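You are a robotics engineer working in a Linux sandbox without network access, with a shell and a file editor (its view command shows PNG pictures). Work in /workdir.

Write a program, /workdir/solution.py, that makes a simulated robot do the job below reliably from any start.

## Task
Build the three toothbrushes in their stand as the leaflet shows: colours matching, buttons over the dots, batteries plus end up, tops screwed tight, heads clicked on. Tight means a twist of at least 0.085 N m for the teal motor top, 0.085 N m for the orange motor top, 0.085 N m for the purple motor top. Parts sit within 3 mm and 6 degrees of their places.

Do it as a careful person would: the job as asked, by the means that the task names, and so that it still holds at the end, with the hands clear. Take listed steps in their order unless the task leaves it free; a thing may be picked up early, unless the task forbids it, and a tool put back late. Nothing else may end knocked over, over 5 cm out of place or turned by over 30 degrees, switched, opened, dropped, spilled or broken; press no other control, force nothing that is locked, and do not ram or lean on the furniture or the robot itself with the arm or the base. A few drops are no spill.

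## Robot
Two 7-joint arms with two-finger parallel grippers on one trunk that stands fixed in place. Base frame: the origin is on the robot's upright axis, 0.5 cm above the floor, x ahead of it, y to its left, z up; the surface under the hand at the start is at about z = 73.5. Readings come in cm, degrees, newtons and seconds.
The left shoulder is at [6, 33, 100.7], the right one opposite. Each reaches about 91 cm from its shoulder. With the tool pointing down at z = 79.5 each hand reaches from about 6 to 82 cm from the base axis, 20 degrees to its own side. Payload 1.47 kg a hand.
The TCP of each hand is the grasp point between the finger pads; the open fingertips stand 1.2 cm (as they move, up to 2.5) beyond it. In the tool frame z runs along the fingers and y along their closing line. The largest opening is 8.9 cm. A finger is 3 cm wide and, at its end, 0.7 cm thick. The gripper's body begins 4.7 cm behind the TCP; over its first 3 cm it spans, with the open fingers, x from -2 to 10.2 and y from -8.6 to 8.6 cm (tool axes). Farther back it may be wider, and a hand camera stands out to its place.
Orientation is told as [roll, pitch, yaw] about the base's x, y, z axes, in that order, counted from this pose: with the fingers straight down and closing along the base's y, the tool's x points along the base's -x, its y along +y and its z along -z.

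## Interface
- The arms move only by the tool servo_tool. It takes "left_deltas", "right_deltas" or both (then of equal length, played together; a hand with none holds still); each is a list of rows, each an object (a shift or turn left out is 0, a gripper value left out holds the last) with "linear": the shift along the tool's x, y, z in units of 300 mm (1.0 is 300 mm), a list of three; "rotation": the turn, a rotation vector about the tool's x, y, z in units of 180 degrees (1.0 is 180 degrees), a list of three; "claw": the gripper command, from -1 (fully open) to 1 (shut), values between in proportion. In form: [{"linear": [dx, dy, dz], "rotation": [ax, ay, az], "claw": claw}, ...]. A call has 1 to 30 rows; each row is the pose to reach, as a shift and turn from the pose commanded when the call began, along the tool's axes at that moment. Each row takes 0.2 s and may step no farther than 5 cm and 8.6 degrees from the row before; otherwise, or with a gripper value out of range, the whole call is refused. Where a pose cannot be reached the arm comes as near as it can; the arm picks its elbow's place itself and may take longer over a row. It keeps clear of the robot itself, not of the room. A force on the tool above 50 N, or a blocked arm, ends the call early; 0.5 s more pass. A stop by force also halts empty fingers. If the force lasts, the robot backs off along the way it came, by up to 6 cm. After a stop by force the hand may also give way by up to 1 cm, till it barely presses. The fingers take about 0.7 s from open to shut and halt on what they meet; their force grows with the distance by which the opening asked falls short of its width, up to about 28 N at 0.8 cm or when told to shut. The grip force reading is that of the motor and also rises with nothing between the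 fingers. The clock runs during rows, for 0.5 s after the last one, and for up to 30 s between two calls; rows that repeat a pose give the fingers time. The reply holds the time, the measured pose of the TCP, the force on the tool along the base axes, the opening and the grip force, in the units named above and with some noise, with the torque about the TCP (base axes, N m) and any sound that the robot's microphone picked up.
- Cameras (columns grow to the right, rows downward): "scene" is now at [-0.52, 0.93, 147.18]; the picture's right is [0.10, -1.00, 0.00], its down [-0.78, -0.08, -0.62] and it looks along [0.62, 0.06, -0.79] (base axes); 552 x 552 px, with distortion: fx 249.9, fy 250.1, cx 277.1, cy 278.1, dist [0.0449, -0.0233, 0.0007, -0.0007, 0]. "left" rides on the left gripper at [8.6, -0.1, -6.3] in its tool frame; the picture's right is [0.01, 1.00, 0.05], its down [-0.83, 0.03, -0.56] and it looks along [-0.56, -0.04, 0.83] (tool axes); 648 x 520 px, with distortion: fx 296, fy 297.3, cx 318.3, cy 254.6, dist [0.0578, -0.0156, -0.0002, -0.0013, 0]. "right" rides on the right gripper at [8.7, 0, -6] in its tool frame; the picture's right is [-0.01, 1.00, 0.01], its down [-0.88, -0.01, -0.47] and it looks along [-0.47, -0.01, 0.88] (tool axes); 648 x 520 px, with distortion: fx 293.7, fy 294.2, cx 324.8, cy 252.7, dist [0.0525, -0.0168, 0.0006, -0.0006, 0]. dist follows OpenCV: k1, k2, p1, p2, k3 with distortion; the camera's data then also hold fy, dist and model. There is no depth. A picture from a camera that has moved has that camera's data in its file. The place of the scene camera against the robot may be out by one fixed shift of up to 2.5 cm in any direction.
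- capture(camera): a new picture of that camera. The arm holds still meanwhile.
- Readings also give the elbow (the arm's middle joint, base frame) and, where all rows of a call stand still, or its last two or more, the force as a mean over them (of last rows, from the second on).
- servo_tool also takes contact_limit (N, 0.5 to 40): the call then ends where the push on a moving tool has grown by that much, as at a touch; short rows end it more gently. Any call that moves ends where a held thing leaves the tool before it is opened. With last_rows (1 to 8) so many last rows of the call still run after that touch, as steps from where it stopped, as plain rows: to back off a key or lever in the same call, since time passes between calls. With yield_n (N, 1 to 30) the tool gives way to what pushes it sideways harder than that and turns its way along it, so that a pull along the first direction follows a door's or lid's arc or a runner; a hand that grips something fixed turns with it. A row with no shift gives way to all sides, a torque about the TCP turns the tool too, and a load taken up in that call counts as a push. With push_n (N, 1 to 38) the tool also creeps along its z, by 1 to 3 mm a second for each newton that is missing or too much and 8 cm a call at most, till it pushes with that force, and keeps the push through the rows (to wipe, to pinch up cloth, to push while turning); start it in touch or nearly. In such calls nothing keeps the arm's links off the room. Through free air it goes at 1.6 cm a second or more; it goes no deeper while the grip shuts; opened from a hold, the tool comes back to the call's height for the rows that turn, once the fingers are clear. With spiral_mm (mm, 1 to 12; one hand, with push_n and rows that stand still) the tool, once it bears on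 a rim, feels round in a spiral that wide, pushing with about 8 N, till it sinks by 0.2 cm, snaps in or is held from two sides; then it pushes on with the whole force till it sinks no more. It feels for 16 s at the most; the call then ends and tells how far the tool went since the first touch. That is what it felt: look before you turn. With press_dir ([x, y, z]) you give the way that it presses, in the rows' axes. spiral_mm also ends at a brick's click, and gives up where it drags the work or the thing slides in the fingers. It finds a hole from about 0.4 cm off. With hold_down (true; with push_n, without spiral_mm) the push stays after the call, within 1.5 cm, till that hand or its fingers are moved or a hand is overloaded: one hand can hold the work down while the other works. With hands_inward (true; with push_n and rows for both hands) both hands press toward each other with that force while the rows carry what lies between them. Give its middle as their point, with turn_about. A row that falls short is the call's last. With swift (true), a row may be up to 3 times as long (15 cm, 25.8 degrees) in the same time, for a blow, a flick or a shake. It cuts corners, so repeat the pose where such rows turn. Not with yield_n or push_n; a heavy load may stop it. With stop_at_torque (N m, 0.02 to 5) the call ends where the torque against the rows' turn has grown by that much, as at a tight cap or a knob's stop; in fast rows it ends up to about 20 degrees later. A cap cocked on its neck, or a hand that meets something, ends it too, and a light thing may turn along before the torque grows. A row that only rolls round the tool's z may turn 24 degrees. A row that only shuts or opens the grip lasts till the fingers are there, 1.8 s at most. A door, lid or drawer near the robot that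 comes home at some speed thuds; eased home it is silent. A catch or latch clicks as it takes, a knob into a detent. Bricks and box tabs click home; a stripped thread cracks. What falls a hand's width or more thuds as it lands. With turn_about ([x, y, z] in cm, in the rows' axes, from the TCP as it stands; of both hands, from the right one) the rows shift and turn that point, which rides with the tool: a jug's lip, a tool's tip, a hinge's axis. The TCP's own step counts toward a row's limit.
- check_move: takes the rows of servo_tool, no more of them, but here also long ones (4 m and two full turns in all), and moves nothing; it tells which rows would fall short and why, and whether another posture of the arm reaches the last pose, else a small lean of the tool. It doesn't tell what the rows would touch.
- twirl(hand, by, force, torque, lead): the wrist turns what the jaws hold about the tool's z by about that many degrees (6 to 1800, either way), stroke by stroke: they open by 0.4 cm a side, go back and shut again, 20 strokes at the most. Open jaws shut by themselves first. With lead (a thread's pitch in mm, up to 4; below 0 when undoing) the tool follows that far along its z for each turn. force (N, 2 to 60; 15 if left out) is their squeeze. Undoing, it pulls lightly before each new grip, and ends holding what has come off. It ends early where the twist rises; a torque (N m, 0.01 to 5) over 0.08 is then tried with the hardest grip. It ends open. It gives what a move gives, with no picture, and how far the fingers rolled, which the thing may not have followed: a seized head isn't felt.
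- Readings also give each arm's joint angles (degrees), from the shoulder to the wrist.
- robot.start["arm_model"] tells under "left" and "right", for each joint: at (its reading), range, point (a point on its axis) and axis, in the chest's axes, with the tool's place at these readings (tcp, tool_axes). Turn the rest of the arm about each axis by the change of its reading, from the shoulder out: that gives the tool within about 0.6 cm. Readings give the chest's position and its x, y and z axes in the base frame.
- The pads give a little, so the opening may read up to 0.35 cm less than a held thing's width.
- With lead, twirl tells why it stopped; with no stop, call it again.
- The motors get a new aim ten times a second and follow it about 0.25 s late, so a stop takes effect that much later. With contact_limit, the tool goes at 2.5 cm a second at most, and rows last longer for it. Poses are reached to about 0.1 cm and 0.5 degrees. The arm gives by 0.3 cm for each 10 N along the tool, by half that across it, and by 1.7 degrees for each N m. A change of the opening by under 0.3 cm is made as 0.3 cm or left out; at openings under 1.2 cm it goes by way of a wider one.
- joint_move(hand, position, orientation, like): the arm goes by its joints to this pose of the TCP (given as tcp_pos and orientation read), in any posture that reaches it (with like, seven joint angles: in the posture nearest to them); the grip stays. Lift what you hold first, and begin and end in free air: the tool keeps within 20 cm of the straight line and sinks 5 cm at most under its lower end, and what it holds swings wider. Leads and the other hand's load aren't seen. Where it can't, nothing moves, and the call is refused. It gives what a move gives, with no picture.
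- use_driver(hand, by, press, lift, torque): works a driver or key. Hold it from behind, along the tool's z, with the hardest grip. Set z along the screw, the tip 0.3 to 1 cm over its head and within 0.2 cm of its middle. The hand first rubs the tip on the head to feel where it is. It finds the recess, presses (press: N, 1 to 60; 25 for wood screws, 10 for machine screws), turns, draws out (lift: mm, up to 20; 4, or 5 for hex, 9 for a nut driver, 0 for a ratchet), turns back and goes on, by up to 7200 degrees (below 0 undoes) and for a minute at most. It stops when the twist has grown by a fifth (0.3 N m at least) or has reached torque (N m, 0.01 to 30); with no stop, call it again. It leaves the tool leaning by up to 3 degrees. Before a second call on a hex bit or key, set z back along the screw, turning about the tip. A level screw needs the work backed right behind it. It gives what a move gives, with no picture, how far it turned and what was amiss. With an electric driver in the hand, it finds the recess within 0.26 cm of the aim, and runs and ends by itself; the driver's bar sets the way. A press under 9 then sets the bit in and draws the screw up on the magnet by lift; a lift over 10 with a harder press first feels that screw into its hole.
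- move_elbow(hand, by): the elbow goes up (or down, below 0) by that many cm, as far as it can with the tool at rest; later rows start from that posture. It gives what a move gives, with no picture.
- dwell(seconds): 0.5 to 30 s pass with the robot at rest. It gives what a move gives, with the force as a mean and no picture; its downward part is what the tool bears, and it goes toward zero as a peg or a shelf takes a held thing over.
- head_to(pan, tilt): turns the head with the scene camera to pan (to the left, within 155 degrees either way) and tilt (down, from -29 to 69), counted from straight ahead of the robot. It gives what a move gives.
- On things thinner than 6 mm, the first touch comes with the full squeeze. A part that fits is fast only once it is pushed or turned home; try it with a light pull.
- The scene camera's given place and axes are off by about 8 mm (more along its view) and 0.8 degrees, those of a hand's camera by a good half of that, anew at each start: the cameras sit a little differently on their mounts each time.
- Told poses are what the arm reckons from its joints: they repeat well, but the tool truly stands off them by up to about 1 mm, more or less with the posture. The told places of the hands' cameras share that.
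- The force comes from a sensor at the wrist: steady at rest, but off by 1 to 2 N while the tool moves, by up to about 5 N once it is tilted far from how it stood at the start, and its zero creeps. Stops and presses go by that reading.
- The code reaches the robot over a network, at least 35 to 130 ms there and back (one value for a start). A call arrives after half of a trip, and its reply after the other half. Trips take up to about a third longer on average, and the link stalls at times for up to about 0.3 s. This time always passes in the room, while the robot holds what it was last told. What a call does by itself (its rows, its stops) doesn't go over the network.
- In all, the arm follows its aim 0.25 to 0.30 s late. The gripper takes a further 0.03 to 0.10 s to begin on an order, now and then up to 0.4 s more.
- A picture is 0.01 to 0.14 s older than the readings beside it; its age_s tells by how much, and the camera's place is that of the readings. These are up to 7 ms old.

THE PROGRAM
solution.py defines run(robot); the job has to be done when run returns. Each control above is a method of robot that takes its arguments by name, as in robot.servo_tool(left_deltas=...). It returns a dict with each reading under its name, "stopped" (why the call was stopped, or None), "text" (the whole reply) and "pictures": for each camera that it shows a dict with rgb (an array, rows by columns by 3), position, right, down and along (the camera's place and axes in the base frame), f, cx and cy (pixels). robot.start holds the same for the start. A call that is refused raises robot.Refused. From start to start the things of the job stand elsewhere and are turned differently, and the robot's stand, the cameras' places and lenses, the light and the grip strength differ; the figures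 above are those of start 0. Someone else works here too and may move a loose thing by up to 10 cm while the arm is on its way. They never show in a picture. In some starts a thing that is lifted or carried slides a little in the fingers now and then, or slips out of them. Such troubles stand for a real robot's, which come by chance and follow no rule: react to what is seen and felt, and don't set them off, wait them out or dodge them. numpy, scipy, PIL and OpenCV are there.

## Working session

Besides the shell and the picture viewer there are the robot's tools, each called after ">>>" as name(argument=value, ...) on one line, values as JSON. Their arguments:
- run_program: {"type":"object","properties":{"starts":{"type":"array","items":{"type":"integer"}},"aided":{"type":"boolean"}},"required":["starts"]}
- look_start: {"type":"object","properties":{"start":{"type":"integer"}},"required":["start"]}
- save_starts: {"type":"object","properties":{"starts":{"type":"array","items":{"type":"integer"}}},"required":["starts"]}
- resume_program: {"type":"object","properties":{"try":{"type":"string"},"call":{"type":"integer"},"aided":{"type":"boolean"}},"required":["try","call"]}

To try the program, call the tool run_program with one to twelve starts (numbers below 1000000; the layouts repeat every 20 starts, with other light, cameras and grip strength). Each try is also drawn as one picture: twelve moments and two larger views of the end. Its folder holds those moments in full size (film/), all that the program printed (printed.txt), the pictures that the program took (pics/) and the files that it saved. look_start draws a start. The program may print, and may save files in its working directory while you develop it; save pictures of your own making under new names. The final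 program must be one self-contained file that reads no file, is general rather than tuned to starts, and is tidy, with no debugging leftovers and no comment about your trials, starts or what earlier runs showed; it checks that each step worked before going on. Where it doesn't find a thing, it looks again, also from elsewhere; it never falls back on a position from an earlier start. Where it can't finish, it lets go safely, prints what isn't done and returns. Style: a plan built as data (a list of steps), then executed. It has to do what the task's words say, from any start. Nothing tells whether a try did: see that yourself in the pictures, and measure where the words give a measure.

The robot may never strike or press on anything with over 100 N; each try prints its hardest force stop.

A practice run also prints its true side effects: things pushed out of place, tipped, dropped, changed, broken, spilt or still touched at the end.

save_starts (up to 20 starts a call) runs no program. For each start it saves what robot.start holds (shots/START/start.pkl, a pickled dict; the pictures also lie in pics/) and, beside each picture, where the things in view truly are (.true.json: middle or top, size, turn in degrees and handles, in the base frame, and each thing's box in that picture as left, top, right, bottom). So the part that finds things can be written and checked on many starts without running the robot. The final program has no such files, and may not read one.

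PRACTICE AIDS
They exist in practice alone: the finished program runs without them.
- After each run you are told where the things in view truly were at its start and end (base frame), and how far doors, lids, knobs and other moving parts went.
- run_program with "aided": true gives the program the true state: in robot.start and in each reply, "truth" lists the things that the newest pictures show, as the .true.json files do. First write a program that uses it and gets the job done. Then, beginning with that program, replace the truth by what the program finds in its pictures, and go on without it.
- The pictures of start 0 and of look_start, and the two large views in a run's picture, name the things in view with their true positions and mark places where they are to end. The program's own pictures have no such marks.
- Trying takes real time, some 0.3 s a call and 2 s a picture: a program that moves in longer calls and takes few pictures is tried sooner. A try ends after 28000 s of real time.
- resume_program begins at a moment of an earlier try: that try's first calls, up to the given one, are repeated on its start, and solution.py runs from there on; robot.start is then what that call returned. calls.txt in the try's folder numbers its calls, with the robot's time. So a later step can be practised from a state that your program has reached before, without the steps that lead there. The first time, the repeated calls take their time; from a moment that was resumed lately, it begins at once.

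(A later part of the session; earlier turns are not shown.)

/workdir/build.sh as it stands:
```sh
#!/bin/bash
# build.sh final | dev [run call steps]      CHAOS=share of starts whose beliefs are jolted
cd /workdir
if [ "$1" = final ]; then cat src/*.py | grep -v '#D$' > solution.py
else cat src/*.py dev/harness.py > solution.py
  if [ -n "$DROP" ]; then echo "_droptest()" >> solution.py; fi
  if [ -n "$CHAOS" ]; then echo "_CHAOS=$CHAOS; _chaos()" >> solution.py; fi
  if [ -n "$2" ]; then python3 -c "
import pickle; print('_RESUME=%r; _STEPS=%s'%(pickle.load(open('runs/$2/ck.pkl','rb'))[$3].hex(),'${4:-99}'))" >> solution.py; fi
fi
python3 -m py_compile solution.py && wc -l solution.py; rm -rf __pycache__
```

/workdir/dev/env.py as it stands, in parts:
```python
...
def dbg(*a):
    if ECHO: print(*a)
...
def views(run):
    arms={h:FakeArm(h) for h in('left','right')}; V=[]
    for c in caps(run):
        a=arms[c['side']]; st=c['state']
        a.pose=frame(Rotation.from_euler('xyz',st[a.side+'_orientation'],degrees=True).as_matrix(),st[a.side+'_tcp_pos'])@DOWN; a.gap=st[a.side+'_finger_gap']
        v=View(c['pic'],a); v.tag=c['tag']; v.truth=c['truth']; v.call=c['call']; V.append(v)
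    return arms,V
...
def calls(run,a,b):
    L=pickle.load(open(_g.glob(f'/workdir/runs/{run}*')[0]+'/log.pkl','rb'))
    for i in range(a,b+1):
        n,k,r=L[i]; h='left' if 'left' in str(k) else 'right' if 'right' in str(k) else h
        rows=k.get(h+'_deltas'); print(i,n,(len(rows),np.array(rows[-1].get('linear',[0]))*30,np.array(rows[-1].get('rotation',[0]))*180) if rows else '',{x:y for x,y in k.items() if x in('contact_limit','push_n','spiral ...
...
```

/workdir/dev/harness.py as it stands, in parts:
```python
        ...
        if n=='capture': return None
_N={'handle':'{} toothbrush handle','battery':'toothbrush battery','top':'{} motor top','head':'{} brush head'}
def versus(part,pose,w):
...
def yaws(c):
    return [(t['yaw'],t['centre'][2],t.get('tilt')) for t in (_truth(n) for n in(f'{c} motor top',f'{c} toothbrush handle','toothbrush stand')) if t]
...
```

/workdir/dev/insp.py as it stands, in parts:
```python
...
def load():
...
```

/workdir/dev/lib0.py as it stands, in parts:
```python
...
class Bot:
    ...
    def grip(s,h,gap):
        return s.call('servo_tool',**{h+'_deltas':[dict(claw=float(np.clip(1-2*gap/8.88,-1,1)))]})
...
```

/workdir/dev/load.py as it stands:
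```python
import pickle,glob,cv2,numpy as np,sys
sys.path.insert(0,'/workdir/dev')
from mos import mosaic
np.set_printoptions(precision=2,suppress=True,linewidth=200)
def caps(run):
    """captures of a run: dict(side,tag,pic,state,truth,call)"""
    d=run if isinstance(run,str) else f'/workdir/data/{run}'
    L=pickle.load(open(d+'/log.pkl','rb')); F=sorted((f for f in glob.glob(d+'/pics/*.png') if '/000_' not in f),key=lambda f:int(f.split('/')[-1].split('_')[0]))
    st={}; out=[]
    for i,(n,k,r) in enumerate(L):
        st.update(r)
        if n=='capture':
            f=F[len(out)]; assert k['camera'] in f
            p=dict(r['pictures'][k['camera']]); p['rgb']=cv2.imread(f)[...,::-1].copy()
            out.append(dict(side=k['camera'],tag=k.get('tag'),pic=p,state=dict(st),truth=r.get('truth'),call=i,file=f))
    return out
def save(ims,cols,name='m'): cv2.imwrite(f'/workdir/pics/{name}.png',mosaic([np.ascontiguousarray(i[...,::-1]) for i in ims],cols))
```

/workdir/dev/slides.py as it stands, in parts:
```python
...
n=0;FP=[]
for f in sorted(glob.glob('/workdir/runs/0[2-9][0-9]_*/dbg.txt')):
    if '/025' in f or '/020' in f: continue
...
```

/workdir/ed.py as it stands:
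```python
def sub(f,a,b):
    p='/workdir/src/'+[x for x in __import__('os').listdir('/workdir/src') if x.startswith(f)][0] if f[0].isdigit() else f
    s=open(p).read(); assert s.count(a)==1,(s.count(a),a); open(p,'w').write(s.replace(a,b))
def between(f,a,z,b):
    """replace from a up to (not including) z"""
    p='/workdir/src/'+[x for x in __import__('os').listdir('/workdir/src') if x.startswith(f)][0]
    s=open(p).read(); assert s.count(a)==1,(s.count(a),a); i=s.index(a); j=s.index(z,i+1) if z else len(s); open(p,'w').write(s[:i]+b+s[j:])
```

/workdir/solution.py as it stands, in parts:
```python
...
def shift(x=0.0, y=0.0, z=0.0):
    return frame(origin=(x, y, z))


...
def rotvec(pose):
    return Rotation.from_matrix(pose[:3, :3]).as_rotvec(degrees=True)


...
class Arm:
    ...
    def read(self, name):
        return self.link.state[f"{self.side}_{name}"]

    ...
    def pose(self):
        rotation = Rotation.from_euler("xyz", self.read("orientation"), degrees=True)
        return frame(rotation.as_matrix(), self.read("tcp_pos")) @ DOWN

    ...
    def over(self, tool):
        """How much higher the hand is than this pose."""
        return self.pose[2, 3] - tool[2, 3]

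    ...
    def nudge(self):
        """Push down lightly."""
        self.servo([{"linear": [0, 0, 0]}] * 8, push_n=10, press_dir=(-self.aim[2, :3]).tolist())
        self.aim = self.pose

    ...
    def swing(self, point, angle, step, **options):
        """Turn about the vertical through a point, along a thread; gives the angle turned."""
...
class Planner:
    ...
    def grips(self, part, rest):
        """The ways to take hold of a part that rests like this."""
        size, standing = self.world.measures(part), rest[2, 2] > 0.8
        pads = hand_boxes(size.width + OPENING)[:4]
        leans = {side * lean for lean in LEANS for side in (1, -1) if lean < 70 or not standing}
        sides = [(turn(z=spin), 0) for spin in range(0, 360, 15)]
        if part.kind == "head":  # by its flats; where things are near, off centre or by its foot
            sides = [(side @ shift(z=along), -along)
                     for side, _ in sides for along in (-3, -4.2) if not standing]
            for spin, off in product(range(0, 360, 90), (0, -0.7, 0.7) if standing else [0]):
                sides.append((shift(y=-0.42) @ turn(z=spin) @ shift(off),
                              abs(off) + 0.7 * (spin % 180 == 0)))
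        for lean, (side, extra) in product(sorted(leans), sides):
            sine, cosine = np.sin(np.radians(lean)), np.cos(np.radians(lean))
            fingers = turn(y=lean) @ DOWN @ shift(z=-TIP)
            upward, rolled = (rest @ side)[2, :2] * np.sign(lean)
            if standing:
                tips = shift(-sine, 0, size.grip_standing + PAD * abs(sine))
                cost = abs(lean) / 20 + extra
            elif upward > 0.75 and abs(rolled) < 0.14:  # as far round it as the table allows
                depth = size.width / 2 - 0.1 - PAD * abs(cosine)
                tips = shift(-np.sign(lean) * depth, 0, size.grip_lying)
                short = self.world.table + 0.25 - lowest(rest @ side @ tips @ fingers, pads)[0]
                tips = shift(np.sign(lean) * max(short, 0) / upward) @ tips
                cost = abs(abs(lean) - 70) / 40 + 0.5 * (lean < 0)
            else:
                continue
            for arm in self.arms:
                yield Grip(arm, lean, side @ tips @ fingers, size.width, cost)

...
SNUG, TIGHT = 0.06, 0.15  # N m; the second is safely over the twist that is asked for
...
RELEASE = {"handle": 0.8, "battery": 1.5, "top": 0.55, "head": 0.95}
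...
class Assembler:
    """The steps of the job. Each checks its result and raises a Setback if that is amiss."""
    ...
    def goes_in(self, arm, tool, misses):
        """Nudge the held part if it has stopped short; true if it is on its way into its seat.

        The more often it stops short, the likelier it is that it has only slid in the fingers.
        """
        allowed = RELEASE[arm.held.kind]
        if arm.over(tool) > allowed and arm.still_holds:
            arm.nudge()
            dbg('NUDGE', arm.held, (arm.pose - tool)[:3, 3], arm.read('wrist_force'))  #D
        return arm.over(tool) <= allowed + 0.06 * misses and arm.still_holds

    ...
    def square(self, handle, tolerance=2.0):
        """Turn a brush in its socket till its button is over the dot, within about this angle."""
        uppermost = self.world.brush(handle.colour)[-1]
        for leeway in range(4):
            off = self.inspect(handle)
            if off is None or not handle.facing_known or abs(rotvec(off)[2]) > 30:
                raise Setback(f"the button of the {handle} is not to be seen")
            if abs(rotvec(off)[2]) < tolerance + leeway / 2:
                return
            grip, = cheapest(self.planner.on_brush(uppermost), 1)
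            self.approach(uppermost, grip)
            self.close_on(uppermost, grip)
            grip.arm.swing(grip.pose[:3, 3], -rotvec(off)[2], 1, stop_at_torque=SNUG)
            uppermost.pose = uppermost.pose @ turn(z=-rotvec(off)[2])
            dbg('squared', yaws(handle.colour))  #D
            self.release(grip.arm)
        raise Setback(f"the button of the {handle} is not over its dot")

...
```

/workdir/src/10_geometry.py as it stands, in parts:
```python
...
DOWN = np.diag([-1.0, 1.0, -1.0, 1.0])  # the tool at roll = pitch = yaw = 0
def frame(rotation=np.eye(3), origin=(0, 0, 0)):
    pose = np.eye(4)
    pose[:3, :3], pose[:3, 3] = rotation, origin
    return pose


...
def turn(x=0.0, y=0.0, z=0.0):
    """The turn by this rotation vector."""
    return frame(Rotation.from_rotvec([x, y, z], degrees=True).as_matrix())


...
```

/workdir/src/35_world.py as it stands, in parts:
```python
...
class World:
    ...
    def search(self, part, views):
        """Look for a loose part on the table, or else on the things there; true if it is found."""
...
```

```bash
cd /workdir && ./dg 036_start223 135 185 215; ./dg 036_start223 228 268 215; ./py - <<'E'
from env import *
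calls('036_start223',236,250)
E
```

```text
[136 202s] hold orange handle [0.59 0.66 0.99] [0. 0. 0.] 0.00 before ERR[-0.01  0.    0.04] yaw -0.1 tilt 0.1/0 after ERR[-0.01  0.    0.04] yaw -0.1 tilt 0.1/0
[138 210s] lowered orange handle [-0.01 -0.03  0.02] [0.0, -0.5, -0.4] ERR[ 0.    0.02 -0.01] yaw -0.1 tilt 0.2/0
[147 221s] confirm orange handle 2 0.84 0.84  moved [-0.04 -0.05  0.07] [-0.06  0.01  0.66] ERR[-0.02  0.03  0.04] yaw 0.6 tilt 0.1/0
[147 221s] front orange handle True ERR[-0.02  0.03  0.03] yaw -0.1 tilt 0.1/0
[147 221s] inspect orange handle [-0.03 -0.06  0.06] [-0.06 -0.   -0.04]
[147 221s] == stand the teal handle in its socket cpu 32
[156 236s] confirm teal handle 3 0.94 0.94  moved [-0.01 -0.02  0.04] [0.   0.   2.04] ERR[-0.01  0.03  0.1 ] yaw 1.5 tilt 0.0/0
[156 236s] front teal handle True ERR[-0.01  0.03  0.12] yaw 1.5 tilt 0.0/0
[156 236s] route teal handle [(0.2, 'left', 0, True, array([46.45, -6.51]))]
[156 236s] HOLDJOLT teal handle [0.   0.   0.64]
[160 242s] there teal handle False 0.88 ERR[-0.01  0.03  0.12] yaw 1.5 tilt 0.0/0
[162 247s] gap teal handle 2.37 2.31 28.20 [0.0, -0.4, -0.2]
[164 248s] gripped ERR[0.01 0.05 0.73] yaw 1.5 tilt 0.0/0
[170 254s] hold teal handle [0.71 0.73 0.89] [0. 0. 0.] 0.00 before ERR[-0.04  0.03  0.68] yaw 10.9 tilt 0.1/0 after ERR[-0.04  0.03  0.68] yaw 10.9 tilt 0.1/0
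[172 259s] lowered teal handle [0.03 0.04 2.32] [0.0, -0.4, -0.4] ERR[-0.03 -0.02  0.69] yaw 13.9 tilt 0.1/0
[173 261s] NUDGE teal handle [0.06 0.03 2.32] [-3.5, 3.1, 10.0]
[176 263s] hold teal handle [0.65 0.71 1.08] [0. 0. 0.] 0.00 before ERR[-0.03 -0.02  0.71] yaw 13.9 tilt 0.1/0 after ERR[-0.03 -0.02  0.71] yaw 13.9 tilt 0.1/0
[178 266s] lowered teal handle [-0.02 -0.08  2.33] [0.4, -0.9, -0.3] ERR[-0.04  0.03  0.7 ] yaw 13.9 tilt 0.3/0
[179 269s] NUDGE teal handle [ 0.02 -0.07  2.31] [-2.0, 1.7, 10.4]
[182 271s] hold teal handle [0.57 0.57 0.  ] [0. 0. 0.] 0.00 before ERR[-0.06 -0.03  0.64] yaw 13.9 tilt 0.4/0 after ERR[-0.06 -0.03  0.64] yaw 13.9 tilt 0.4/0
[184 275s] lowered teal handle [-0.09  0.13  2.32] [0.8, -1.2, -0.2] ERR[-0.03  0.03  0.69] yaw 13.9 tilt 0.2/0
[185 277s] NUDGE teal handle [-0.06  0.15  2.31] [-1.8, 1.4, 10.6]
[230 336s] hold teal handle [0.72 0.72 0.  ] [0. 0. 0.] 0.00 before ERR[-0.06 -0.03  0.68] yaw 14.0 tilt 0.3/0 after ERR[-0.06 -0.03  0.68] yaw 14.0 tilt 0.3/0
[232 340s] lowered teal handle [-0.2   0.39  2.33] [-0.2, 0.0, -0.5] ERR[-0.01 -0.04  0.7 ] yaw 14.0 tilt 0.3/0
[233 342s] NUDGE teal handle [-0.16  0.4   1.93] [-2.6, 4.6, 9.7]
[236 344s] hold teal handle [0.79 0.79 0.  ] [0. 0. 0.] 0.00 before ERR[-0.05 -0.01  0.68] yaw 14.3 tilt 0.4/0 after ERR[-0.05 -0.01  0.68] yaw 14.3 tilt 0.4/0
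[238 348s] lowered teal handle [-0.12 -0.12  1.93] [-0.6, -0.4, -1.1] ERR[0.01 0.03 0.7 ] yaw 14.0 tilt 0.4/1
[239 350s] NUDGE teal handle [-0.12 -0.12  1.53] [-3.4, 2.5, 7.7]
[242 352s] hold teal handle [0.6  0.76 1.4 ] [0. 0. 0.] 0.00 before ERR[ 0.01 -0.02  0.74] yaw 13.9 tilt 0.3/1 after ERR[ 0.01 -0.02  0.74] yaw 13.9 tilt 0.3/1
[242 352s] SETBACK the teal handle did not go down to its seat
[261 384s] SLID teal handle [ 0.15  0.29 11.56] [-0.69  0.    0.01] -9.00 before ERR[ 0.13 -0.19  0.67] yaw 13.2 tilt 0.0/12 after ERR[ 0.03 -0.09  0.63] yaw 13.2 tilt 9.0/12
[263 390s] lowered teal handle [ 0.06 -0.04  0.68] [-0.1, -0.4, -0.1] ERR[-0.04  0.06  0.64] yaw 13.1 tilt 0.1/3
236 capture  {} [None, None, None] None  
237 servo_tool (1, array([ 0.07, -0.22,  0.05]), array([-0.4 , -0.3 ,  0.33])) {'contact_limit': 6} [[46.41, -6.37, 82.71], [0.4, -0.1, 166.0], [-0.9, -0.7, -3.3]] 346.3  
238 servo_tool (19, array([ 0.  , -0.  ,  2.79]), array([0., 0., 0.])) {'contact_limit': 4} [[46.42, -6.35, 82.71], [0.4, -0.1, 166.0], [-0.6, -0.4, -1.1]] 347.6 stopped in row 4 (left hand): the force on the tool changed by as much as was asked; the commanded pose now lies on the row's line, as far along as the tool got 
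239 servo_tool (8, array([0, 0, 0]), array([0])) {'push_n': 10} [[46.42, -6.35, 82.31], [0.3, -0.2, 165.9], [-3.4, 2.5, 7.7]] 349.9  
240 servo_tool (1, array([-0. ,  0. , -0.7]), array([0., 0., 0.])) {} [[46.41, -6.3, 82.3], [0.4, 0.0, 165.9], [0.3, -0.9, -3.9]] 350.8  
241 dwell  {} [[46.42, -6.31, 82.35], [0.3, -0.1, 165.9], [0.0, 0.2, -4.6]] 351.9  
242 capture  {} [None, None, None] None  
243 servo_tool (6, array([-0.02,  0.03, -5.5 ]), array([0., 0., 0.])) {} [[46.42, -6.29, 88.0], [0.4, -0.1, 165.5], [-0.9, 0.2, -5.0]] 355.2  
244 servo_tool (1, array([0]), array([0])) {} [[33.98, -49.03, 101.72], [-0.3, 0.1, 150.3], [0.0, -0.4, 0.2]] 356.5  
245 servo_tool (1, array([ 0., -0.,  0.]), array([0., 0., 0.])) {} [[33.98, -49.03, 101.72], [-0.3, 0.1, 150.3], [-0.1, -0.2, 0.1]] 357.3  
246 joint_move  {} [[46.12, -15.07, 89.51], [-0.6, -0.2, 49.0], [0.4, -0.4, -5.4]] 360.4  
247 dwell  {} [[46.14, -15.06, 89.5], [-0.3, 0.0, 49.1], [0.4, -1.0, -5.7]] 361.5  
248 capture  {} [None, None, None] None  
249 joint_move  {} [[49.42, -12.22, 88.97], [0.0, 0.0, 138.9], [-0.1, -0.6, -0.7]] 364.2  
250 dwell  {} [[49.41, -12.22, 88.97], [0.0, 0.0, 138.8], [-0.1, -0.5, -0.8]] 365.3  
```

```bash
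cd /workdir && ./py - <<'E'
from env import *
import re
rows=[]
for f in sorted(glob.glob('/workdir/runs/0[2-3][0-9]_*/dbg.txt')):
    L=None; g=None; gap=None
    for l in open(f):
        m=re.search(r"gap \w+ (?:brush's )?handle (\S+) (\S+)",l)
        if m: gap=float(m[1])-float(m[2])
        m=re.search(r'^\[(\d+).*gripped ERR\[([^\]]*)\] yaw (\S+) tilt ([\d.]+)/',l)
        if m and float(m[4])<10: g=(int(m[1]),float(m[3]))
        m=re.search(r"^\[(\d+).*lowered (\w+) (?:brush's )?handle \[([^\]]*)\].*yaw (\S+)",l)
        if m and g and gap is not None:
            if L is None: L=pickle.load(open(f.replace('dbg.txt','log.pkl'),'rb'))
            n,k,r=L[g[0]]
            if n!='capture': g=None; continue
            side=k['camera']; o=L[g[0]-1][2][side+'_orientation']; T=frame(Rotation.from_euler('xyz',o,degrees=True).as_matrix(),[0,0,0])@DOWN
            t=[t for t in r['truth'] if t['name']==m[2]+' toothbrush handle']
            if t:
                b=(turn(z=t[0]['yaw'])[:3,:3]@[0,-1,0]); ang=np.degrees(np.arccos(abs(b@T[:3,1])))
                rows.append((round(ang),round(float(m[4])-g[1],1),g[1],round(gap,2),float(m[3].split()[2]),f[14:-8].replace('_start',':'),g[0]))
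            g=None
print(len(rows))
for lo in range(0,91,15):
    R=[r for r in rows if lo-7.5<=r[0]<lo+7.5]
    if R: print(lo,len(R),'dyaw rms',np.sqrt(np.mean([r[1]**2 for r in R])).round(1),'gap',np.mean([r[3] for r in R]).round(2),'yaw at grip rms',np.sqrt(np.mean([r[2]**2 for r in R])).round(1))
for r in rows:
    if abs(r[1])>2.5 or abs(r[1]+r[2])>4: print(r)
E
```

```text
Traceback (most recent call last):
  File "<stdin>", line 20, in <module>
ValueError: cannot convert float NaN to integer
```

```bash
cd /workdir && cat > dev/spin.py <<'E'
from env import *
import re
rows=[]
for f in sorted(glob.glob('/workdir/runs/0[2-9][0-9]_*/dbg.txt')):
    L=None; g=None; gap=None
    for l in open(f):
        m=re.search(r"gap \w+ (?:brush's )?handle (\S+) (\S+)",l)
        if m: gap=float(m[1])-float(m[2])
        m=re.search(r'^\[(\d+).*gripped ERR\[([^\]]*)\] yaw (\S+) tilt ([\d.]+)/',l)
        if m and float(m[4])<10: g=(int(m[1]),float(m[3]))
        m=re.search(r"^\[(\d+).*lowered (\w+) (?:brush's )?handle \[([^\]]*)\].*yaw (\S+)",l)
        if m and g and gap is not None:
            if L is None: L=pickle.load(open(f.replace('dbg.txt','log.pkl'),'rb'))
            n,k,r=L[g[0]]
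            if n!='capture': g=None; continue
            side=k['camera']; o=L[g[0]-1][2][side+'_orientation']; T=frame(Rotation.from_euler('xyz',o,degrees=True).as_matrix(),[0,0,0])@DOWN
            t=[t for t in r['truth'] if t['name']==m[2]+' toothbrush handle']
            if t:
                b=(turn(z=t[0]['yaw'])[:3,:3]@[0,-1,0]); ang=np.degrees(np.arccos(min(1,abs(b@T[:3,1]))))
                rows.append((round(ang),round(float(m[4])-g[1],1),g[1],round(gap,2),float(m[3].split()[2]),f[14:-8].replace('_start',':'),g[0],'tocam' if b@T[:3,0]>0 else 'away',round(np.degrees(np.arccos(-T[2,2])))))
            g=None
print(len(rows))
for lo in range(0,91,15):
    R=[r for r in rows if lo-7.5<=r[0]<lo+7.5]
    if R: print(lo,len(R),'dyaw rms',np.sqrt(np.mean([r[1]**2 for r in R])).round(1),'gap',np.mean([r[3] for r in R]).round(2),'yaw at grip rms',np.sqrt(np.mean([r[2]**2 for r in R])).round(1))
for r in rows:
    if abs(r[1])>2.5 or abs(r[1]+r[2])>4: print(r)
E
./py spin.py
```

```text
270
0 172 dyaw rms 28.6 gap 0.04 yaw at grip rms 1.4
15 21 dyaw rms 0.6 gap -0.02 yaw at grip rms 2.3
30 24 dyaw rms 20.7 gap 0.05 yaw at grip rms 1.0
45 24 dyaw rms 9.4 gap -0.03 yaw at grip rms 0.8
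60 16 dyaw rms 2.2 gap 0.06 yaw at grip rms 3.1
75 10 dyaw rms 31.8 gap -0.02 yaw at grip rms 1.9
90 3 dyaw rms 8.3 gap 0.05 yaw at grip rms 16.5
(85, 0.9, 4.7, 0.02, 1.68, '022:19', 215, 'tocam', 15)
(57, 0.1, -11.6, 0.05, 1.66, '023:11', 175, 'tocam', 45)
(1, 6.0, 1.1, 0.02, -0.11, '023:4', 265, 'away', 0)
(1, -5.7, -0.6, 0.07, 0.04, '023:6', 95, 'away', 0)
(0, -9.1, -0.2, 0.03, 0.02, '023:8', 132, 'tocam', 0)
(0, 8.5, 0.3, 0.05, -0.01, '025:115', 181, 'away', 0)
(0, 98.6, 0.3, 0.02, -0.57, '025:118', 169, 'tocam', 0)
(76, 91.5, -0.5, 0.01, -0.03, '026:121', 1027, 'away', 0)
(90, -14.4, 0.3, 0.04, 0.05, '026:122', 952, 'away', 0)
(2, 130.5, 1.6, 0.04, 0.76, '026:124', 1332, 'away', 0)
(61, 8.7, 1.3, 0.06, 0.07, '026:127', 1024, 'tocam', 0)
(3, -131.7, -3.1, 0.0, 0.04, '026:127', 1272, 'away', 0)
(1, 43.8, 1.2, 0.05, -0.1, '026:128', 696, 'away', 0)
(28, 101.1, -2.1, 0.03, -0.63, '026:129', 577, 'away', 30)
(4, 0.4, 4.4, 0.02, 0.01, '027:134', 96, 'away', 0)
(44, -46.2, 1.3, -0.03, -0.13, '027:134', 163, 'tocam', 15)
(1, -9.3, -0.8, 0.02, -0.0, '027:134', 451, 'away', 0)
(1, 4.6, 0.8, 0.05, -0.03, '027:136', 96, 'away', 15)
(1, 113.1, 0.7, 0.01, -0.07, '027:138', 135, 'away', 0)
(79, -3.6, 3.6, -0.03, 0.57, '027:139', 163, 'tocam', 15)
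(88, 0.3, -28.2, 0.08, 0.08, '027:146', 239, 'away', 1)
(78, 41.8, 3.2, -0.03, -0.13, '027:151', 242, 'tocam', 45)
(1, -127.7, 1.2, 0.0, 0.05, '028:141', 130, 'tocam', 0)
(1, -153.3, -0.8, 0.0, 0.03, '028:141', 360, 'away', 0)
(29, -4.5, -1.5, 0.06, 0.0, '028:143', 96, 'away', 0)
(0, -102.0, 0.0, 0.02, 0.03, '028:143', 130, 'away', 0)
(1, -4.7, -0.7, 0.04, 0.07, '028:144', 99, 'away', 0)
(0, 7.0, 0.3, 0.06, 1.73, '028:149', 135, 'away', 0)
(0, -177.3, 0.4, -0.01, -0.01, '028:150', 130, 'tocam', 0)
(8, -0.1, -7.6, 0.02, -0.01, '030:169', 130, 'away', 0)
(0, -9.9, -0.1, 0.04, 0.02, '033:237', 250, 'tocam', 0)
(2, 12.4, 1.5, 0.06, 2.32, '036:223', 164, 'away', 0)
(4, 0.3, 4.1, 0.05, -0.0, '036:268', 132, 'away', 0)
```

```bash
cd /workdir && cat >> dev/spin.py <<'E'
print('by offset from a multiple of 30')
for lo,hi in((0,3),(3,7),(7,11),(11,16)):
    R=[r for r in rows if lo<=abs((r[0]+15)%30-15)<hi and abs(r[1])<20]
    print(lo,hi,len(R),'gap',np.mean([r[3] for r in R]).round(3),'turned>4:',sum(abs(r[1])>4 for r in R))
E
./py spin.py | tail -5
python3 - <<'E'
from ed import *
sub('50','''        sides = [(turn(z=spin), 0) for spin in range(0, 360, 15)]
''','''        sides = [(turn(z=spin), 0) for spin in range(0, 360, 15)]
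        if part.kind == "handle" and standing:  # off its button, and off the ridges it rolls on
            sides = [(turn(z=spin), 0.2 * (not 30 < spin % 180 < 150) + 0.8 * (spin % 30 == 0))
                     for spin in range(0, 360, 15)]
''')
sub('60','''        allowed = RELEASE[arm.held.kind]
        if arm.over(tool) > allowed and arm.still_holds:
            arm.nudge()
            dbg('NUDGE', arm.held, (arm.pose - tool)[:3, 3], arm.read('wrist_force'))  #D
''','''        allowed, foot = RELEASE[arm.held.kind], (tool @ arm.hold)[:3, 3]
        for angle in (0, 10, -10, 0) if arm.held.kind == "handle" else [0]:  # its foot is oval
            if arm.over(tool) > allowed and arm.still_holds:
                if abs(lacking := angle - rotvec(arm.pose @ inv(tool))[2]) > 2:
                    arm.swing(foot, lacking, 2, stop_at_torque=TIGHT)
                arm.nudge()
                dbg('NUDGE', arm.held, angle, rotvec(arm.pose @ inv(tool))[2], (arm.pose - tool)[:3, 3], arm.read('wrist_force'), yaws(arm.held.colour)[-2:])  #D
''')
sub('60','''            grip.arm.swing(grip.pose[:3, 3], -rotvec(off)[2], 1, stop_at_torque=SNUG)
            uppermost.pose = uppermost.pose @ turn(z=-rotvec(off)[2])
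''','''            angle = -rotvec(off)[2] / (1 + uppermost.has_front)  # a head has to face the front, too
            grip.arm.swing(grip.pose[:3, 3], angle, 1, stop_at_torque=SNUG)
            uppermost.pose = uppermost.pose @ turn(z=angle)
''')
open('dev/harness.py','a').write('''def _spintest():
    pick=Assembler.pick
    def _pick(a,part,grip):
        r=np.random.default_rng(len(_LOG)); pose=grip.pose
        if not getattr(part,'_jolted',0) and part.kind=='handle' and part.standing and r.random()<.7:
            part._jolted=1; ang=r.choice([-1,1])*r.uniform(11,18); dbg('HOLDJOLT',part,ang)
            pick(a,part,grip); grip.arm.hold=grip.arm.hold@turn(z=ang); return
        if not getattr(part,'_jolted',0) and part.kind=='top' and r.random()<.5:
            part._jolted=1; d=r.uniform(.3,.7); dbg('HOLDJOLT',part,d)
            pick(a,part,grip); grip.arm.hold=grip.arm.hold@shift(z=d); return
        pick(a,part,grip)
    Assembler.pick=_pick
    _p=print
    globals().update(print=lambda t,*a:None if t.startswith('Could') else _p(t[:80]))
''')
E
./build.sh dev && echo "_spintest()" >> solution.py
```

```text
by offset from a multiple of 30
0 3 192 gap 0.045 turned>4: 13
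3 7 13 gap 0.045 turned>4: 0
7 11 1 gap 0.02 turned>4: 0
11 16 51 gap -0.025 turned>4: 0
2019 solution.py
```

>>> run_program(starts=[283,280,287,291,294,298], aided=true)

```text
start 283: the program ran to its end; ended at 1343 s after 858 calls; force stops 0; side effects: none; picture: runs/037_start283/film.png
truly, at the start (base frame, cm): toothbrush stand middle [53.3, -8.6, 75.1], turned -14.0 degrees; teal toothbrush handle middle [52.0, 13.5, 76.8], turned -5.0 degrees; toothbrush battery middle [77.3, 26.4, 75.7], turned 139.0 degrees; orange toothbrush handle middle [48.1, 34.2, 76.8], turned 156.0 degrees; toothbrush battery middle [45.7, 19.0, 75.7], turned -175.0 degrees; purple toothbrush handle middle [76.2, 22.0, 76.8], turned -155.0 degrees; toothbrush battery middle [71.4, 10.8, 75.7], turned 158.0 degrees; teal motor top middle [39.6, -35.0, 74.4], turned 174.0 degrees; teal brush head middle [60.9, -21.0, 77.7], turned -126.0 degrees; orange motor top middle [45.0, -28.3, 74.5], turned 148.0 degrees; orange brush head middle [59.6, -25.0, 77.7], turned -128.0 degrees; purple motor top middle [76.5, -11.7, 74.5], turned 142.0 degrees; purple brush head middle [55.7, -28.7, 77.7], turned -127.0 degrees; peg block middle [58.8, -27.0, 74.5], turned -123.0 degrees; battery block middle [65.7, 21.7, 74.2], turned -54.0 degrees
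truly, at the end (base frame, cm): toothbrush stand middle [53.2, -8.6, 75.1], turned -14.0 degrees; teal toothbrush handle middle [46.5, -6.5, 78.4], turned -14.0 degrees; orange toothbrush handle middle [53.4, -8.3, 78.4], turned -14.0 degrees; purple toothbrush handle middle [60.2, -10.0, 78.4], turned -15.0 degrees; teal motor top middle [46.5, -6.5, 83.7], turned 144.0 degrees; teal brush head middle [46.4, -6.7, 88.1], turned -15.0 degrees; orange motor top middle [53.4, -8.3, 83.7], turned 153.0 degrees; orange brush head middle [53.3, -8.5, 88.1], turned -15.0 degrees; purple motor top middle [60.2, -10.0, 83.7], turned -155.0 degrees; purple brush head middle [60.2, -10.2, 88.1], turned -15.0 degrees; peg block middle [58.8, -27.0, 74.5], turned -123.0 degrees
All done.

start 280: the program ran to its end; ended at 1324 s after 798 calls; force stops 0; side effects: none; picture: runs/037_start280/film.png
truly, at the start (base frame, cm): toothbrush stand middle [58.6, 8.7, 75.3], turned -81.0 degrees; teal toothbrush handle middle [43.6, 8.9, 77.1], turned 4.0 degrees; toothbrush battery middle [61.6, 34.9, 76.0], turned -151.0 degrees; orange toothbrush handle middle [68.9, 23.9, 77.1], turned -70.0 degrees; toothbrush battery middle [67.5, 42.7, 76.0], turned 0.0 degrees; purple toothbrush handle middle [37.8, 19.2, 77.1], turned 69.0 degrees; toothbrush battery middle [70.6, 6.8, 76.0], turned -31.0 degrees; teal motor top middle [75.4, -26.8, 74.6], turned 76.0 degrees; teal brush head middle [63.1, -15.0, 78.0], turned -80.0 degrees; orange motor top middle [70.0, 16.1, 74.7], turned 131.0 degrees; orange brush head middle [63.4, -10.0, 78.0], turned -90.0 degrees; purple motor top middle [55.6, -28.7, 74.7], turned -143.0 degrees; purple brush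 head middle [65.0, -21.3, 78.0], turned -99.0 degrees; battery block middle [54.0, 34.7, 74.4], turned -73.0 degrees; peg block middle [63.9, -15.7, 74.7], turned -85.0 degrees
truly, at the end (base frame, cm): toothbrush stand middle [58.6, 8.7, 75.3], turned -82.0 degrees; teal toothbrush handle middle [57.9, 16.0, 78.7], turned -81.0 degrees; orange toothbrush handle middle [59.0, 8.7, 78.7], turned -81.0 degrees; purple toothbrush handle middle [60.0, 1.5, 78.7], turned -82.0 degrees; teal motor top middle [57.9, 16.0, 84.2], turned 61.0 degrees; teal brush head middle [57.7, 16.0, 88.8], turned -81.0 degrees; orange motor top middle [59.0, 8.7, 84.2], turned 76.0 degrees; orange brush head middle [58.8, 8.7, 88.8], turned -81.0 degrees; purple motor top middle [60.0, 1.5, 84.2], turned 105.0 degrees; purple brush head middle [59.8, 1.5, 88.8], turned -81.0 degrees; battery block middle [54.0, 34.7, 74.4], turned -73.0 degrees
All done.

start 287: the program ran to its end; ended at 1396 s after 860 calls; force stops 0; side effects: none; picture: runs/037_start287/film.png
truly, at the start (base frame, cm): toothbrush stand middle [57.9, 1.8, 76.1], turned 69.0 degrees; teal toothbrush handle middle [41.9, 18.4, 77.9], turned -100.0 degrees; toothbrush battery middle [52.8, 23.2, 76.8], turned 96.0 degrees; orange toothbrush handle middle [46.4, 3.5, 77.9], turned 137.0 degrees; toothbrush battery middle [41.2, 28.1, 76.8], turned 128.0 degrees; purple toothbrush handle middle [67.6, 1.6, 77.9], turned 8.0 degrees; toothbrush battery middle [70.3, 29.5, 76.8], turned -13.0 degrees; teal motor top middle [58.7, -32.5, 75.5], turned -149.0 degrees; teal brush head middle [76.8, -11.9, 78.8], turned -117.0 degrees; orange motor top middle [59.5, -16.0, 75.5],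 turned -163.0 degrees; orange brush head middle [72.9, -22.1, 78.8], turned -107.0 degrees; purple motor top middle [51.1, -26.2, 75.5], turned -44.0 degrees; purple brush head middle [75.5, -14.8, 78.8], turned -119.0 degrees; battery block middle [53.8, 29.8, 75.2], turned -34.0 degrees; peg block middle [74.4, -16.2, 75.5], turned -111.0 degrees
truly, at the end (base frame, cm): toothbrush stand middle [57.9, 1.8, 76.1], turned 69.0 degrees; teal toothbrush handle middle [54.9, -4.8, 79.5], turned 69.0 degrees; orange toothbrush handle middle [57.5, 2.0, 79.5], turned 69.0 degrees; purple toothbrush handle middle [60.1, 8.8, 79.5], turned 69.0 degrees; teal motor top middle [54.9, -4.8, 85.1], turned 8.0 degrees; teal brush head middle [55.1, -4.9, 89.7], turned 69.0 degrees; orange motor top middle [57.5, 2.0, 85.1], turned -95.0 degrees; orange brush head middle [57.8, 1.9, 89.6], turned 69.0 degrees; purple motor top middle [60.1, 8.8, 85.1], turned -137.0 degrees; purple brush head middle [60.3, 8.7, 89.6], turned 69.0 degrees; battery block middle [53.8, 29.8, 75.2], turned -34.0 degrees
All done.

start 291: the program ran to its end; ended at 1516 s after 955 calls; force stops 0; side effects: none; picture: runs/037_start291/film.png
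truly, at the start (base frame, cm): toothbrush stand middle [61.6, -7.0, 76.1], turned -18.0 degrees; teal toothbrush handle middle [86.4, 5.5, 78.0], turned 66.0 degrees; toothbrush battery middle [69.0, 27.3, 76.9], turned -72.0 degrees; orange toothbrush handle middle [64.4, 31.8, 78.0], turned -24.0 degrees; toothbrush battery middle [64.6, 3.2, 76.9], turned 129.0 degrees; purple toothbrush handle middle [57.4, 21.8, 78.0], turned 67.0 degrees; toothbrush battery middle [70.5, 15.6, 76.9], turned -35.0 degrees; teal motor top middle [82.3, -35.9, 75.5], turned -101.0 degrees; teal brush head middle [62.2, -27.5, 79.0], turned -125.0 degrees; orange motor top middle [51.1, -31.9, 75.5], turned 157.0 degrees; orange brush head middle [64.7, -21.5, 79.0], turned -123.0 degrees; purple motor top middle [74.6, -20.4, 75.5], turned -159.0 degrees; purple brush head middle [59.1, -30.3, 79.0], turned -118.0 degrees
truly, at the end (base frame, cm): toothbrush stand middle [61.7, -6.9, 76.1], turned -18.0 degrees; teal toothbrush handle middle [54.7, -4.2, 79.6], turned -19.0 degrees; orange toothbrush handle middle [61.8, -6.6, 79.6], turned -17.0 degrees; purple toothbrush handle middle [68.9, -8.9, 79.6], turned -19.0 degrees; teal motor top middle [54.7, -4.2, 85.2], turned -98.0 degrees; teal brush head middle [54.7, -4.4, 89.9], turned -19.0 degrees; orange motor top middle [61.8, -6.6, 85.2], turned 92.0 degrees; orange brush head middle [61.7, -6.8, 89.9], turned -18.0 degrees; purple motor top middle [68.9, -8.9, 85.2], turned 108.0 degrees; purple brush head middle [68.8, -9.1, 89.9], turned -19.0 degrees
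All done.

start 294: the program ran to its end; ended at 1354 s after 874 calls; force stops 0; side effects: none; picture: runs/037_start294/film.png
truly, at the start (base frame, cm): toothbrush stand middle [67.2, -14.8, 76.1], turned -155.0 degrees; teal toothbrush handle middle [50.9, 25.2, 78.0], turned -20.0 degrees; toothbrush battery middle [44.1, -7.7, 76.8], turned -120.0 degrees; orange toothbrush handle middle [54.9, 24.4, 78.0], turned 97.0 degrees; toothbrush battery middle [58.7, 8.3, 76.8], turned -122.0 degrees; purple toothbrush handle middle [41.8, 1.7, 78.0], turned -81.0 degrees; toothbrush battery middle [57.8, 14.9, 76.8], turned 96.0 degrees; teal motor top middle [46.8, -20.3, 75.5], turned -111.0 degrees; teal brush head middle [71.4, -40.9, 78.8], turned -54.0 degrees; orange motor top middle [66.3, -24.8, 75.5], turned 180.0 degrees; orange brush head middle [67.1, -36.9, 78.8], turned -57.0 degrees; purple motor top middle [56.8, -27.6, 75.5], turned 148.0 degrees; purple brush head middle [66.3, -31.1, 78.8], turned -61.0 degrees; battery block middle [70.0, 20.4, 75.2], turned -141.0 degrees
truly, at the end (base frame, cm): toothbrush stand middle [67.3, -14.8, 76.1], turned -155.0 degrees; teal toothbrush handle middle [74.1, -12.1, 79.5], turned -154.0 degrees; orange toothbrush handle middle [67.5, -15.1, 79.5], turned -156.0 degrees; purple toothbrush handle middle [60.9, -18.1, 79.5], turned -156.0 degrees; toothbrush battery middle [60.9, -18.1, 81.9], turned 121.0 degrees; teal motor top middle [74.1, -12.1, 85.0], turned 12.0 degrees; teal brush head middle [74.0, -11.9, 89.6], turned -155.0 degrees; orange motor top middle [67.5, -15.1, 85.0], turned 25.0 degrees; orange brush head middle [67.4, -14.9, 89.6], turned -155.0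 degrees; purple motor top middle [60.9, -18.1, 85.0], turned 76.0 degrees; purple brush head middle [60.8, -17.9, 89.6], turned -156.0 degrees
All done.

start 298: the program ran to its end; ended at 1499 s after 910 calls; force stops 0; side effects: none; picture: runs/037_start298/film.png
truly, at the start (base frame, cm): toothbrush stand middle [49.8, -20.4, 76.2], turned -125.0 degrees; teal toothbrush handle middle [64.4, -13.8, 78.2], turned -91.0 degrees; toothbrush battery middle [62.5, -2.7, 77.0], turned 79.0 degrees; orange toothbrush handle middle [41.8, 25.2, 78.2], turned 5.0 degrees; toothbrush battery middle [51.5, -3.0, 77.0], turned 171.0 degrees; purple toothbrush handle middle [35.1, 10.7, 78.2], turned 123.0 degrees; toothbrush battery middle [64.9, 3.8, 77.0], turned 85.0 degrees; teal motor top middle [61.4, -33.0, 75.6], turned 66.0 degrees; teal brush head middle [52.9, -34.5, 79.2], turned -77.0 degrees; orange motor top middle [35.7, -36.6, 75.6], turned 175.0 degrees; orange brush head middle [48.1, -42.9, 79.2], turned -118.0 degrees; purple motor top middle [33.1, -23.3, 75.6], turned -48.0 degrees; purple brush head middle [51.1, -39.5, 79.2], turned -84.0 degrees; battery block middle [50.8, 9.7, 75.3], turned -105.0 degrees; peg block middle [51.3, -40.5, 75.7], turned -115.0 degrees; leaflet middle [77.3, -24.3, 87.6], turned -94.0 degrees
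truly, at the end (base frame, cm): toothbrush stand middle [49.8, -20.4, 76.2], turned -126.0 degrees; teal toothbrush handle middle [54.7, -14.3, 79.9], turned -124.0 degrees; orange toothbrush handle middle [50.1, -20.6, 79.9], turned -126.0 degrees; toothbrush battery middle [45.6, -27.0, 82.4], turned 164.0 degrees; purple toothbrush handle middle [45.6, -27.0, 79.9], turned -125.0 degrees; toothbrush battery middle [50.2, -20.6, 82.4], turned -2.0 degrees; teal motor top middle [54.7, -14.3, 85.8], turned -148.0 degrees; teal brush head middle [54.5, -14.2, 90.6], turned -125.0 degrees; orange motor top middle [50.1, -20.6, 85.8], turned -129.0 degrees; orange brush head middle [49.9, -20.5, 90.6], turned -125.0 degrees; purple motor top middle [45.6, -27.0, 85.8], turned -150.0 degrees; purple brush head middle [45.4, -26.8, 90.6], turned -126.0 degrees; peg block middle [51.3, -40.5, 75.7], turned -115.0 degrees
All done.
```

```bash
cd /workdir && ./sm 037 "HOLDJOLT|SETBACK|SLID|NUDGE .* handle|STOP|HEARD|CRASH|fingertips|squared" 165; for d in runs/037*; do echo $d $(grep -c "NUDGE .* top" $d/dbg.txt); done; ./py spin.py | grep -E "^\(.*'037|^[0-9]+ [0-9]+ [0-9]+ gap"
```

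```text
=== 037_start280
[88 126s] HOLDJOLT purple handle -16.12
[107 158s] NUDGE purple handle 0 -0.24 [ 0.08 -0.01  1.68] [-2.4, -2.6, 10.0] [(-66.0, 80.4, 0), (-81.0, 75.3, 0)]
[109 163s] NUDGE purple handle 10 10.26 [0.11 0.06 1.72] [-2.0, -2.6, 9.8] [(-56.0, 80.4, 0), (-81.0, 75.3, 0)]
[111 168s] NUDGE purple handle -10 -9.74 [ 0.05  0.01 -0.  ] [-2.4, -1.7, 8.2] [(-76.0, 78.7, 0), (-82.0, 75.3, 0)]
[130 202s] HOLDJOLT orange handle -14.73
[147 228s] NUDGE orange handle 0 -0.07 [ 0.06 -0.06  1.67] [-4.0, 2.3, 10.4] [(-66.0, 80.4, 0), (-82.0, 75.3, 0)]
[149 232s] NUDGE orange handle 10 10.03 [ 0.06 -0.07  1.72] [-3.7, 1.4, 10.1] [(-56.0, 80.4, 0), (-82.0, 75.3, 0)]
[151 237s] NUDGE orange handle -10 -9.87 [ 0.06 -0.07 -0.01] [-2.9, 0.6, 8.8] [(-76.0, 78.7, 0), (-82.0, 75.3, 0)]
[171 272s] HOLDJOLT teal handle 15.11
[188 301s] NUDGE teal handle 0 0.05 [ 0.04 -0.06  1.77] [-4.5, 1.3, 8.7] [(-98.0, 80.4, 0), (-82.0, 75.3, 0)]
[190 305s] NUDGE teal handle 10 10.05 [ 0.06 -0.03  0.08] [-5.5, 1.7, 9.2] [(-88.0, 78.7, 0), (-82.0, 75.3, 0)]
[406 682s] HOLDJOLT orange top 0.40
=== 037_start283
[88 126s] HOLDJOLT purple handle -16.12
[105 154s] NUDGE purple handle 0 -0.20 [ 0.04 -0.02  1.69] [-2.5, 2.8, 10.6] [(1.0, 80.0, 0), (-14.0, 75.1, 0)]
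[107 159s] NUDGE purple handle 10 10.20 [ 0.09 -0.04  1.73] [-2.8, 1.5, 10.2] [(12.0, 80.0, 0), (-14.0, 75.1, 0)]
[109 164s] NUDGE purple handle -10 -9.90 [ 0.05 -0.05  0.03] [-4.2, 3.3, 9.7] [(-9.0, 78.4, 0), (-14.0, 75.1, 0)]
[127 191s] HOLDJOLT orange handle 14.03
[138 208s] STOP joint_move stopped (left hand): the held thing left the tool; the commanded pose is now the measured one
[138 208s] SETBACK the arm stopped (left hand): the held thing left the tool; the commanded pose is now the measured one
[269 396s] HOLDJOLT teal handle 14.39
[288 429s] NUDGE teal handle 0 0.02 [ 0.02 -0.01  1.62] [-3.2, 3.1, 9.2] [(-29.0, 80.0, 0), (-14.0, 75.1, 0)]
[290 433s] NUDGE teal handle 10 9.92 [ 0.06 -0.02  0.01] [-3.8, 3.7, 10.9] [(-19.0, 78.4, 0), (-14.0, 75.1, 0)]
[603 954s] HOLDJOLT teal top 0.30
=== 037_start287
[89 134s] HOLDJOLT purple handle -14.63
[106 160s] NUDGE purple handle 0 -0.25 [ 0.03 -0.04 -0.04] [-5.2, 3.5, 10.2] [(82.0, 79.5, 0), (69.0, 76.1, 0)]
[159 244s] HOLDJOLT teal handle -13.49
[176 275s] NUDGE teal handle 0 -0.12 [0.05 0.01 1.75] [-2.0, -1.7, 9.6] [(83.0, 81.2, 0), (69.0, 76.1, 0)]
[178 280s] NUDGE teal handle 10 10.08 [0.09 0.04 1.8 ] [-2.8, -1.0, 10.6] [(93.0, 81.2, 0), (69.0, 76.1, 0)]
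[180 285s] NUDGE teal handle -10 -9.82 [ 0.02 -0.04  0.05] [-3.6, -2.2, 8.7] [(73.0, 79.5, 0), (69.0, 76.1, 0)]
[402 651s] HOLDJOLT orange top 0.67
=== 037_start291
[88 124s] HOLDJOLT purple handle -16.12
[107 155s] NUDGE purple handle 0 -0.30 [ 0.03 -0.02  1.67] [-5.2, -2.4, 9.4] [(-2.0, 81.3, 0), (-18.0, 76.1, 0)]
[109 159s] NUDGE purple handle 10 10.02 [ 0.03 -0.1   1.7 ] [-3.6, -2.9, 9.3] [(8.0, 81.4, 0), (-18.0, 76.1, 0)]
[111 164s] NUDGE purple handle -10 -9.65 [ 0.07  0.04 -0.09] [-5.6, -2.5, 9.8] [(-11.0, 79.6, 0), (-18.0, 76.1, 0)]
[130 191s] HOLDJOLT orange handle -14.73
[147 218s] NUDGE orange handle 0 -0.02 [ 0.02 -0.07  1.67] [-3.5, 2.4, 10.2] [(-4.0, 81.3, 0), (-18.0, 76.1, 0)]
[149 222s] NUDGE orange handle 10 9.88 [ 0.05 -0.08  1.72] [-2.5, 1.4, 9.9] [(6.0, 81.4, 0), (-18.0, 76.1, 0)]
[151 227s] NUDGE orange handle -10 -9.92 [-0.01 -0.06 -0.05] [-3.0, 2.4, 9.4] [(-13.0, 79.6, 0), (-18.0, 76.1, 0)]
[171 257s] HOLDJOLT teal handle 15.11
[476 778s] STOP servo_tool stopped in row 6 (left hand): the held thing left the tool; the commanded pose is now the measured one
[476 778s] SETBACK the orange top slipped out of the fingers
[661 1058s] HOLDJOLT teal top 0.34
=== 037_start294
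[88 126s] HOLDJOLT teal handle -16.12
[153 234s] HOLDJOLT orange handle 12.43
[172 265s] NUDGE orange handle 0 0.29 [ 0.03 -0.01  1.67] [-5.0, -1.5, 10.0] [(-169.0, 81.2, 0), (-155.0, 76.1, 0)]
[174 269s] NUDGE orange handle 10 9.45 [ 0.01  0.08 -0.01] [-4.4, -1.4, 9.6] [(-160.0, 79.5, 0), (-155.0, 76.1, 0)]
[192 297s] HOLDJOLT purple handle 15.93
[209 324s] NUDGE purple handle 0 0.12 [0.05 0.03 1.71] [-5.2, -2.0, 9.9] [(-170.0, 81.2, 0), (-155.0, 76.1, 0)]
[211 327s] NUDGE purple handle 10 9.92 [0.06 0.03 0.04] [-4.1, -2.0, 10.0] [(-161.0, 79.5, 0), (-155.0, 76.1, 0)]
[428 670s] squared [(13.0, 85.0, 0), (-154.0, 79.5, 0), (-155.0, 76.1, 0)]
[590 922s] HOLDJOLT purple top 0.44
=== 037_start298
[91 138s] HOLDJOLT teal handle 13.45
[110 168s] NUDGE teal handle 0 0.14 [-0.03  0.06  1.74] [-4.0, -1.0, 9.4] [(-139.0, 81.7, 0), (-125.0, 76.2, 0)]
[112 172s] NUDGE teal handle 10 9.54 [-0.    0.04 -0.06] [-4.5, -1.8, 9.7] [(-130.0, 79.9, 0), (-125.0, 76.2, 0)]
[130 200s] HOLDJOLT orange handle -14.73
[147 227s] NUDGE orange handle 0 -0.01 [0.08 0.06 1.78] [-4.3, -1.3, 10.7] [(-110.0, 81.7, 0), (-125.0, 76.2, 0)]
[149 232s] NUDGE orange handle 10 10.09 [0.06 0.06 1.84] [-3.2, -0.2, 10.6] [(-100.0, 81.7, 0), (-125.0, 76.2, 0)]
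[151 237s] NUDGE orange handle -10 -10.21 [ 0.07  0.02 -0.01] [-3.4, -0.6, 8.6] [(-121.0, 79.9, 0), (-125.0, 76.2, 0)]
[296 488s] HOLDJOLT teal top 0.41
[437 743s] squared [(-148.0, 85.8, 0), (-124.0, 79.9, 0), (-125.0, 76.2, 0)]
[456 771s] HOLDJOLT orange top 0.64
[622 1047s] squared [(-129.0, 85.8, 1), (-126.0, 79.9, 1), (-126.0, 76.2, 0)]
runs/037_start280 3
runs/037_start283 0
runs/037_start287 9
runs/037_start291 0
runs/037_start294 2
runs/037_start298 8
(44, -16.2, 0.6, -0.02, 1.69, '037:280', 98, 'away', 0)
(44, -14.8, -0.8, -0.02, 1.67, '037:280', 138, 'away', 0)
(46, 15.3, 1.1, -0.02, 1.77, '037:280', 179, 'away', 0)
(46, -15.9, 0.6, -0.04, 1.69, '037:283', 96, 'away', 0)
(46, 12.6, -1.5, -0.01, -0.01, '037:283', 135, 'tocam', 0)
(45, 14.5, 0.3, -0.04, 1.62, '037:283', 279, 'away', 0)
(46, -14.6, 1.4, -0.01, 1.63, '037:287', 97, 'away', 0)
(43, -12.2, -1.7, -0.01, 1.75, '037:287', 167, 'tocam', 0)
(45, -16.2, -0.4, -0.03, 1.67, '037:291', 98, 'tocam', 15)
(45, -14.4, 0.1, -0.03, 1.67, '037:291', 138, 'away', 0)
(56, 15.9, -11.0, 0.05, -0.01, '037:291', 179, 'tocam', 45)
(18, -15.6, 2.7, -0.02, 0.02, '037:294', 96, 'away', 0)
(43, 11.6, 2.2, -0.02, 1.67, '037:294', 163, 'tocam', 15)
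(44, 15.5, -0.6, -0.02, 1.71, '037:294', 200, 'away', 0)
(75, 13.2, 0.5, -0.02, 1.74, '037:298', 101, 'tocam', 0)
(45, -15.1, -0.3, -0.02, 1.8, '037:298', 138, 'away', 0)
0 3 192 gap 0.045 turned>4: 13
3 7 14 gap 0.045 turned>4: 1
7 11 1 gap 0.02 turned>4: 0
11 16 71 gap -0.024 turned>4: 15
```

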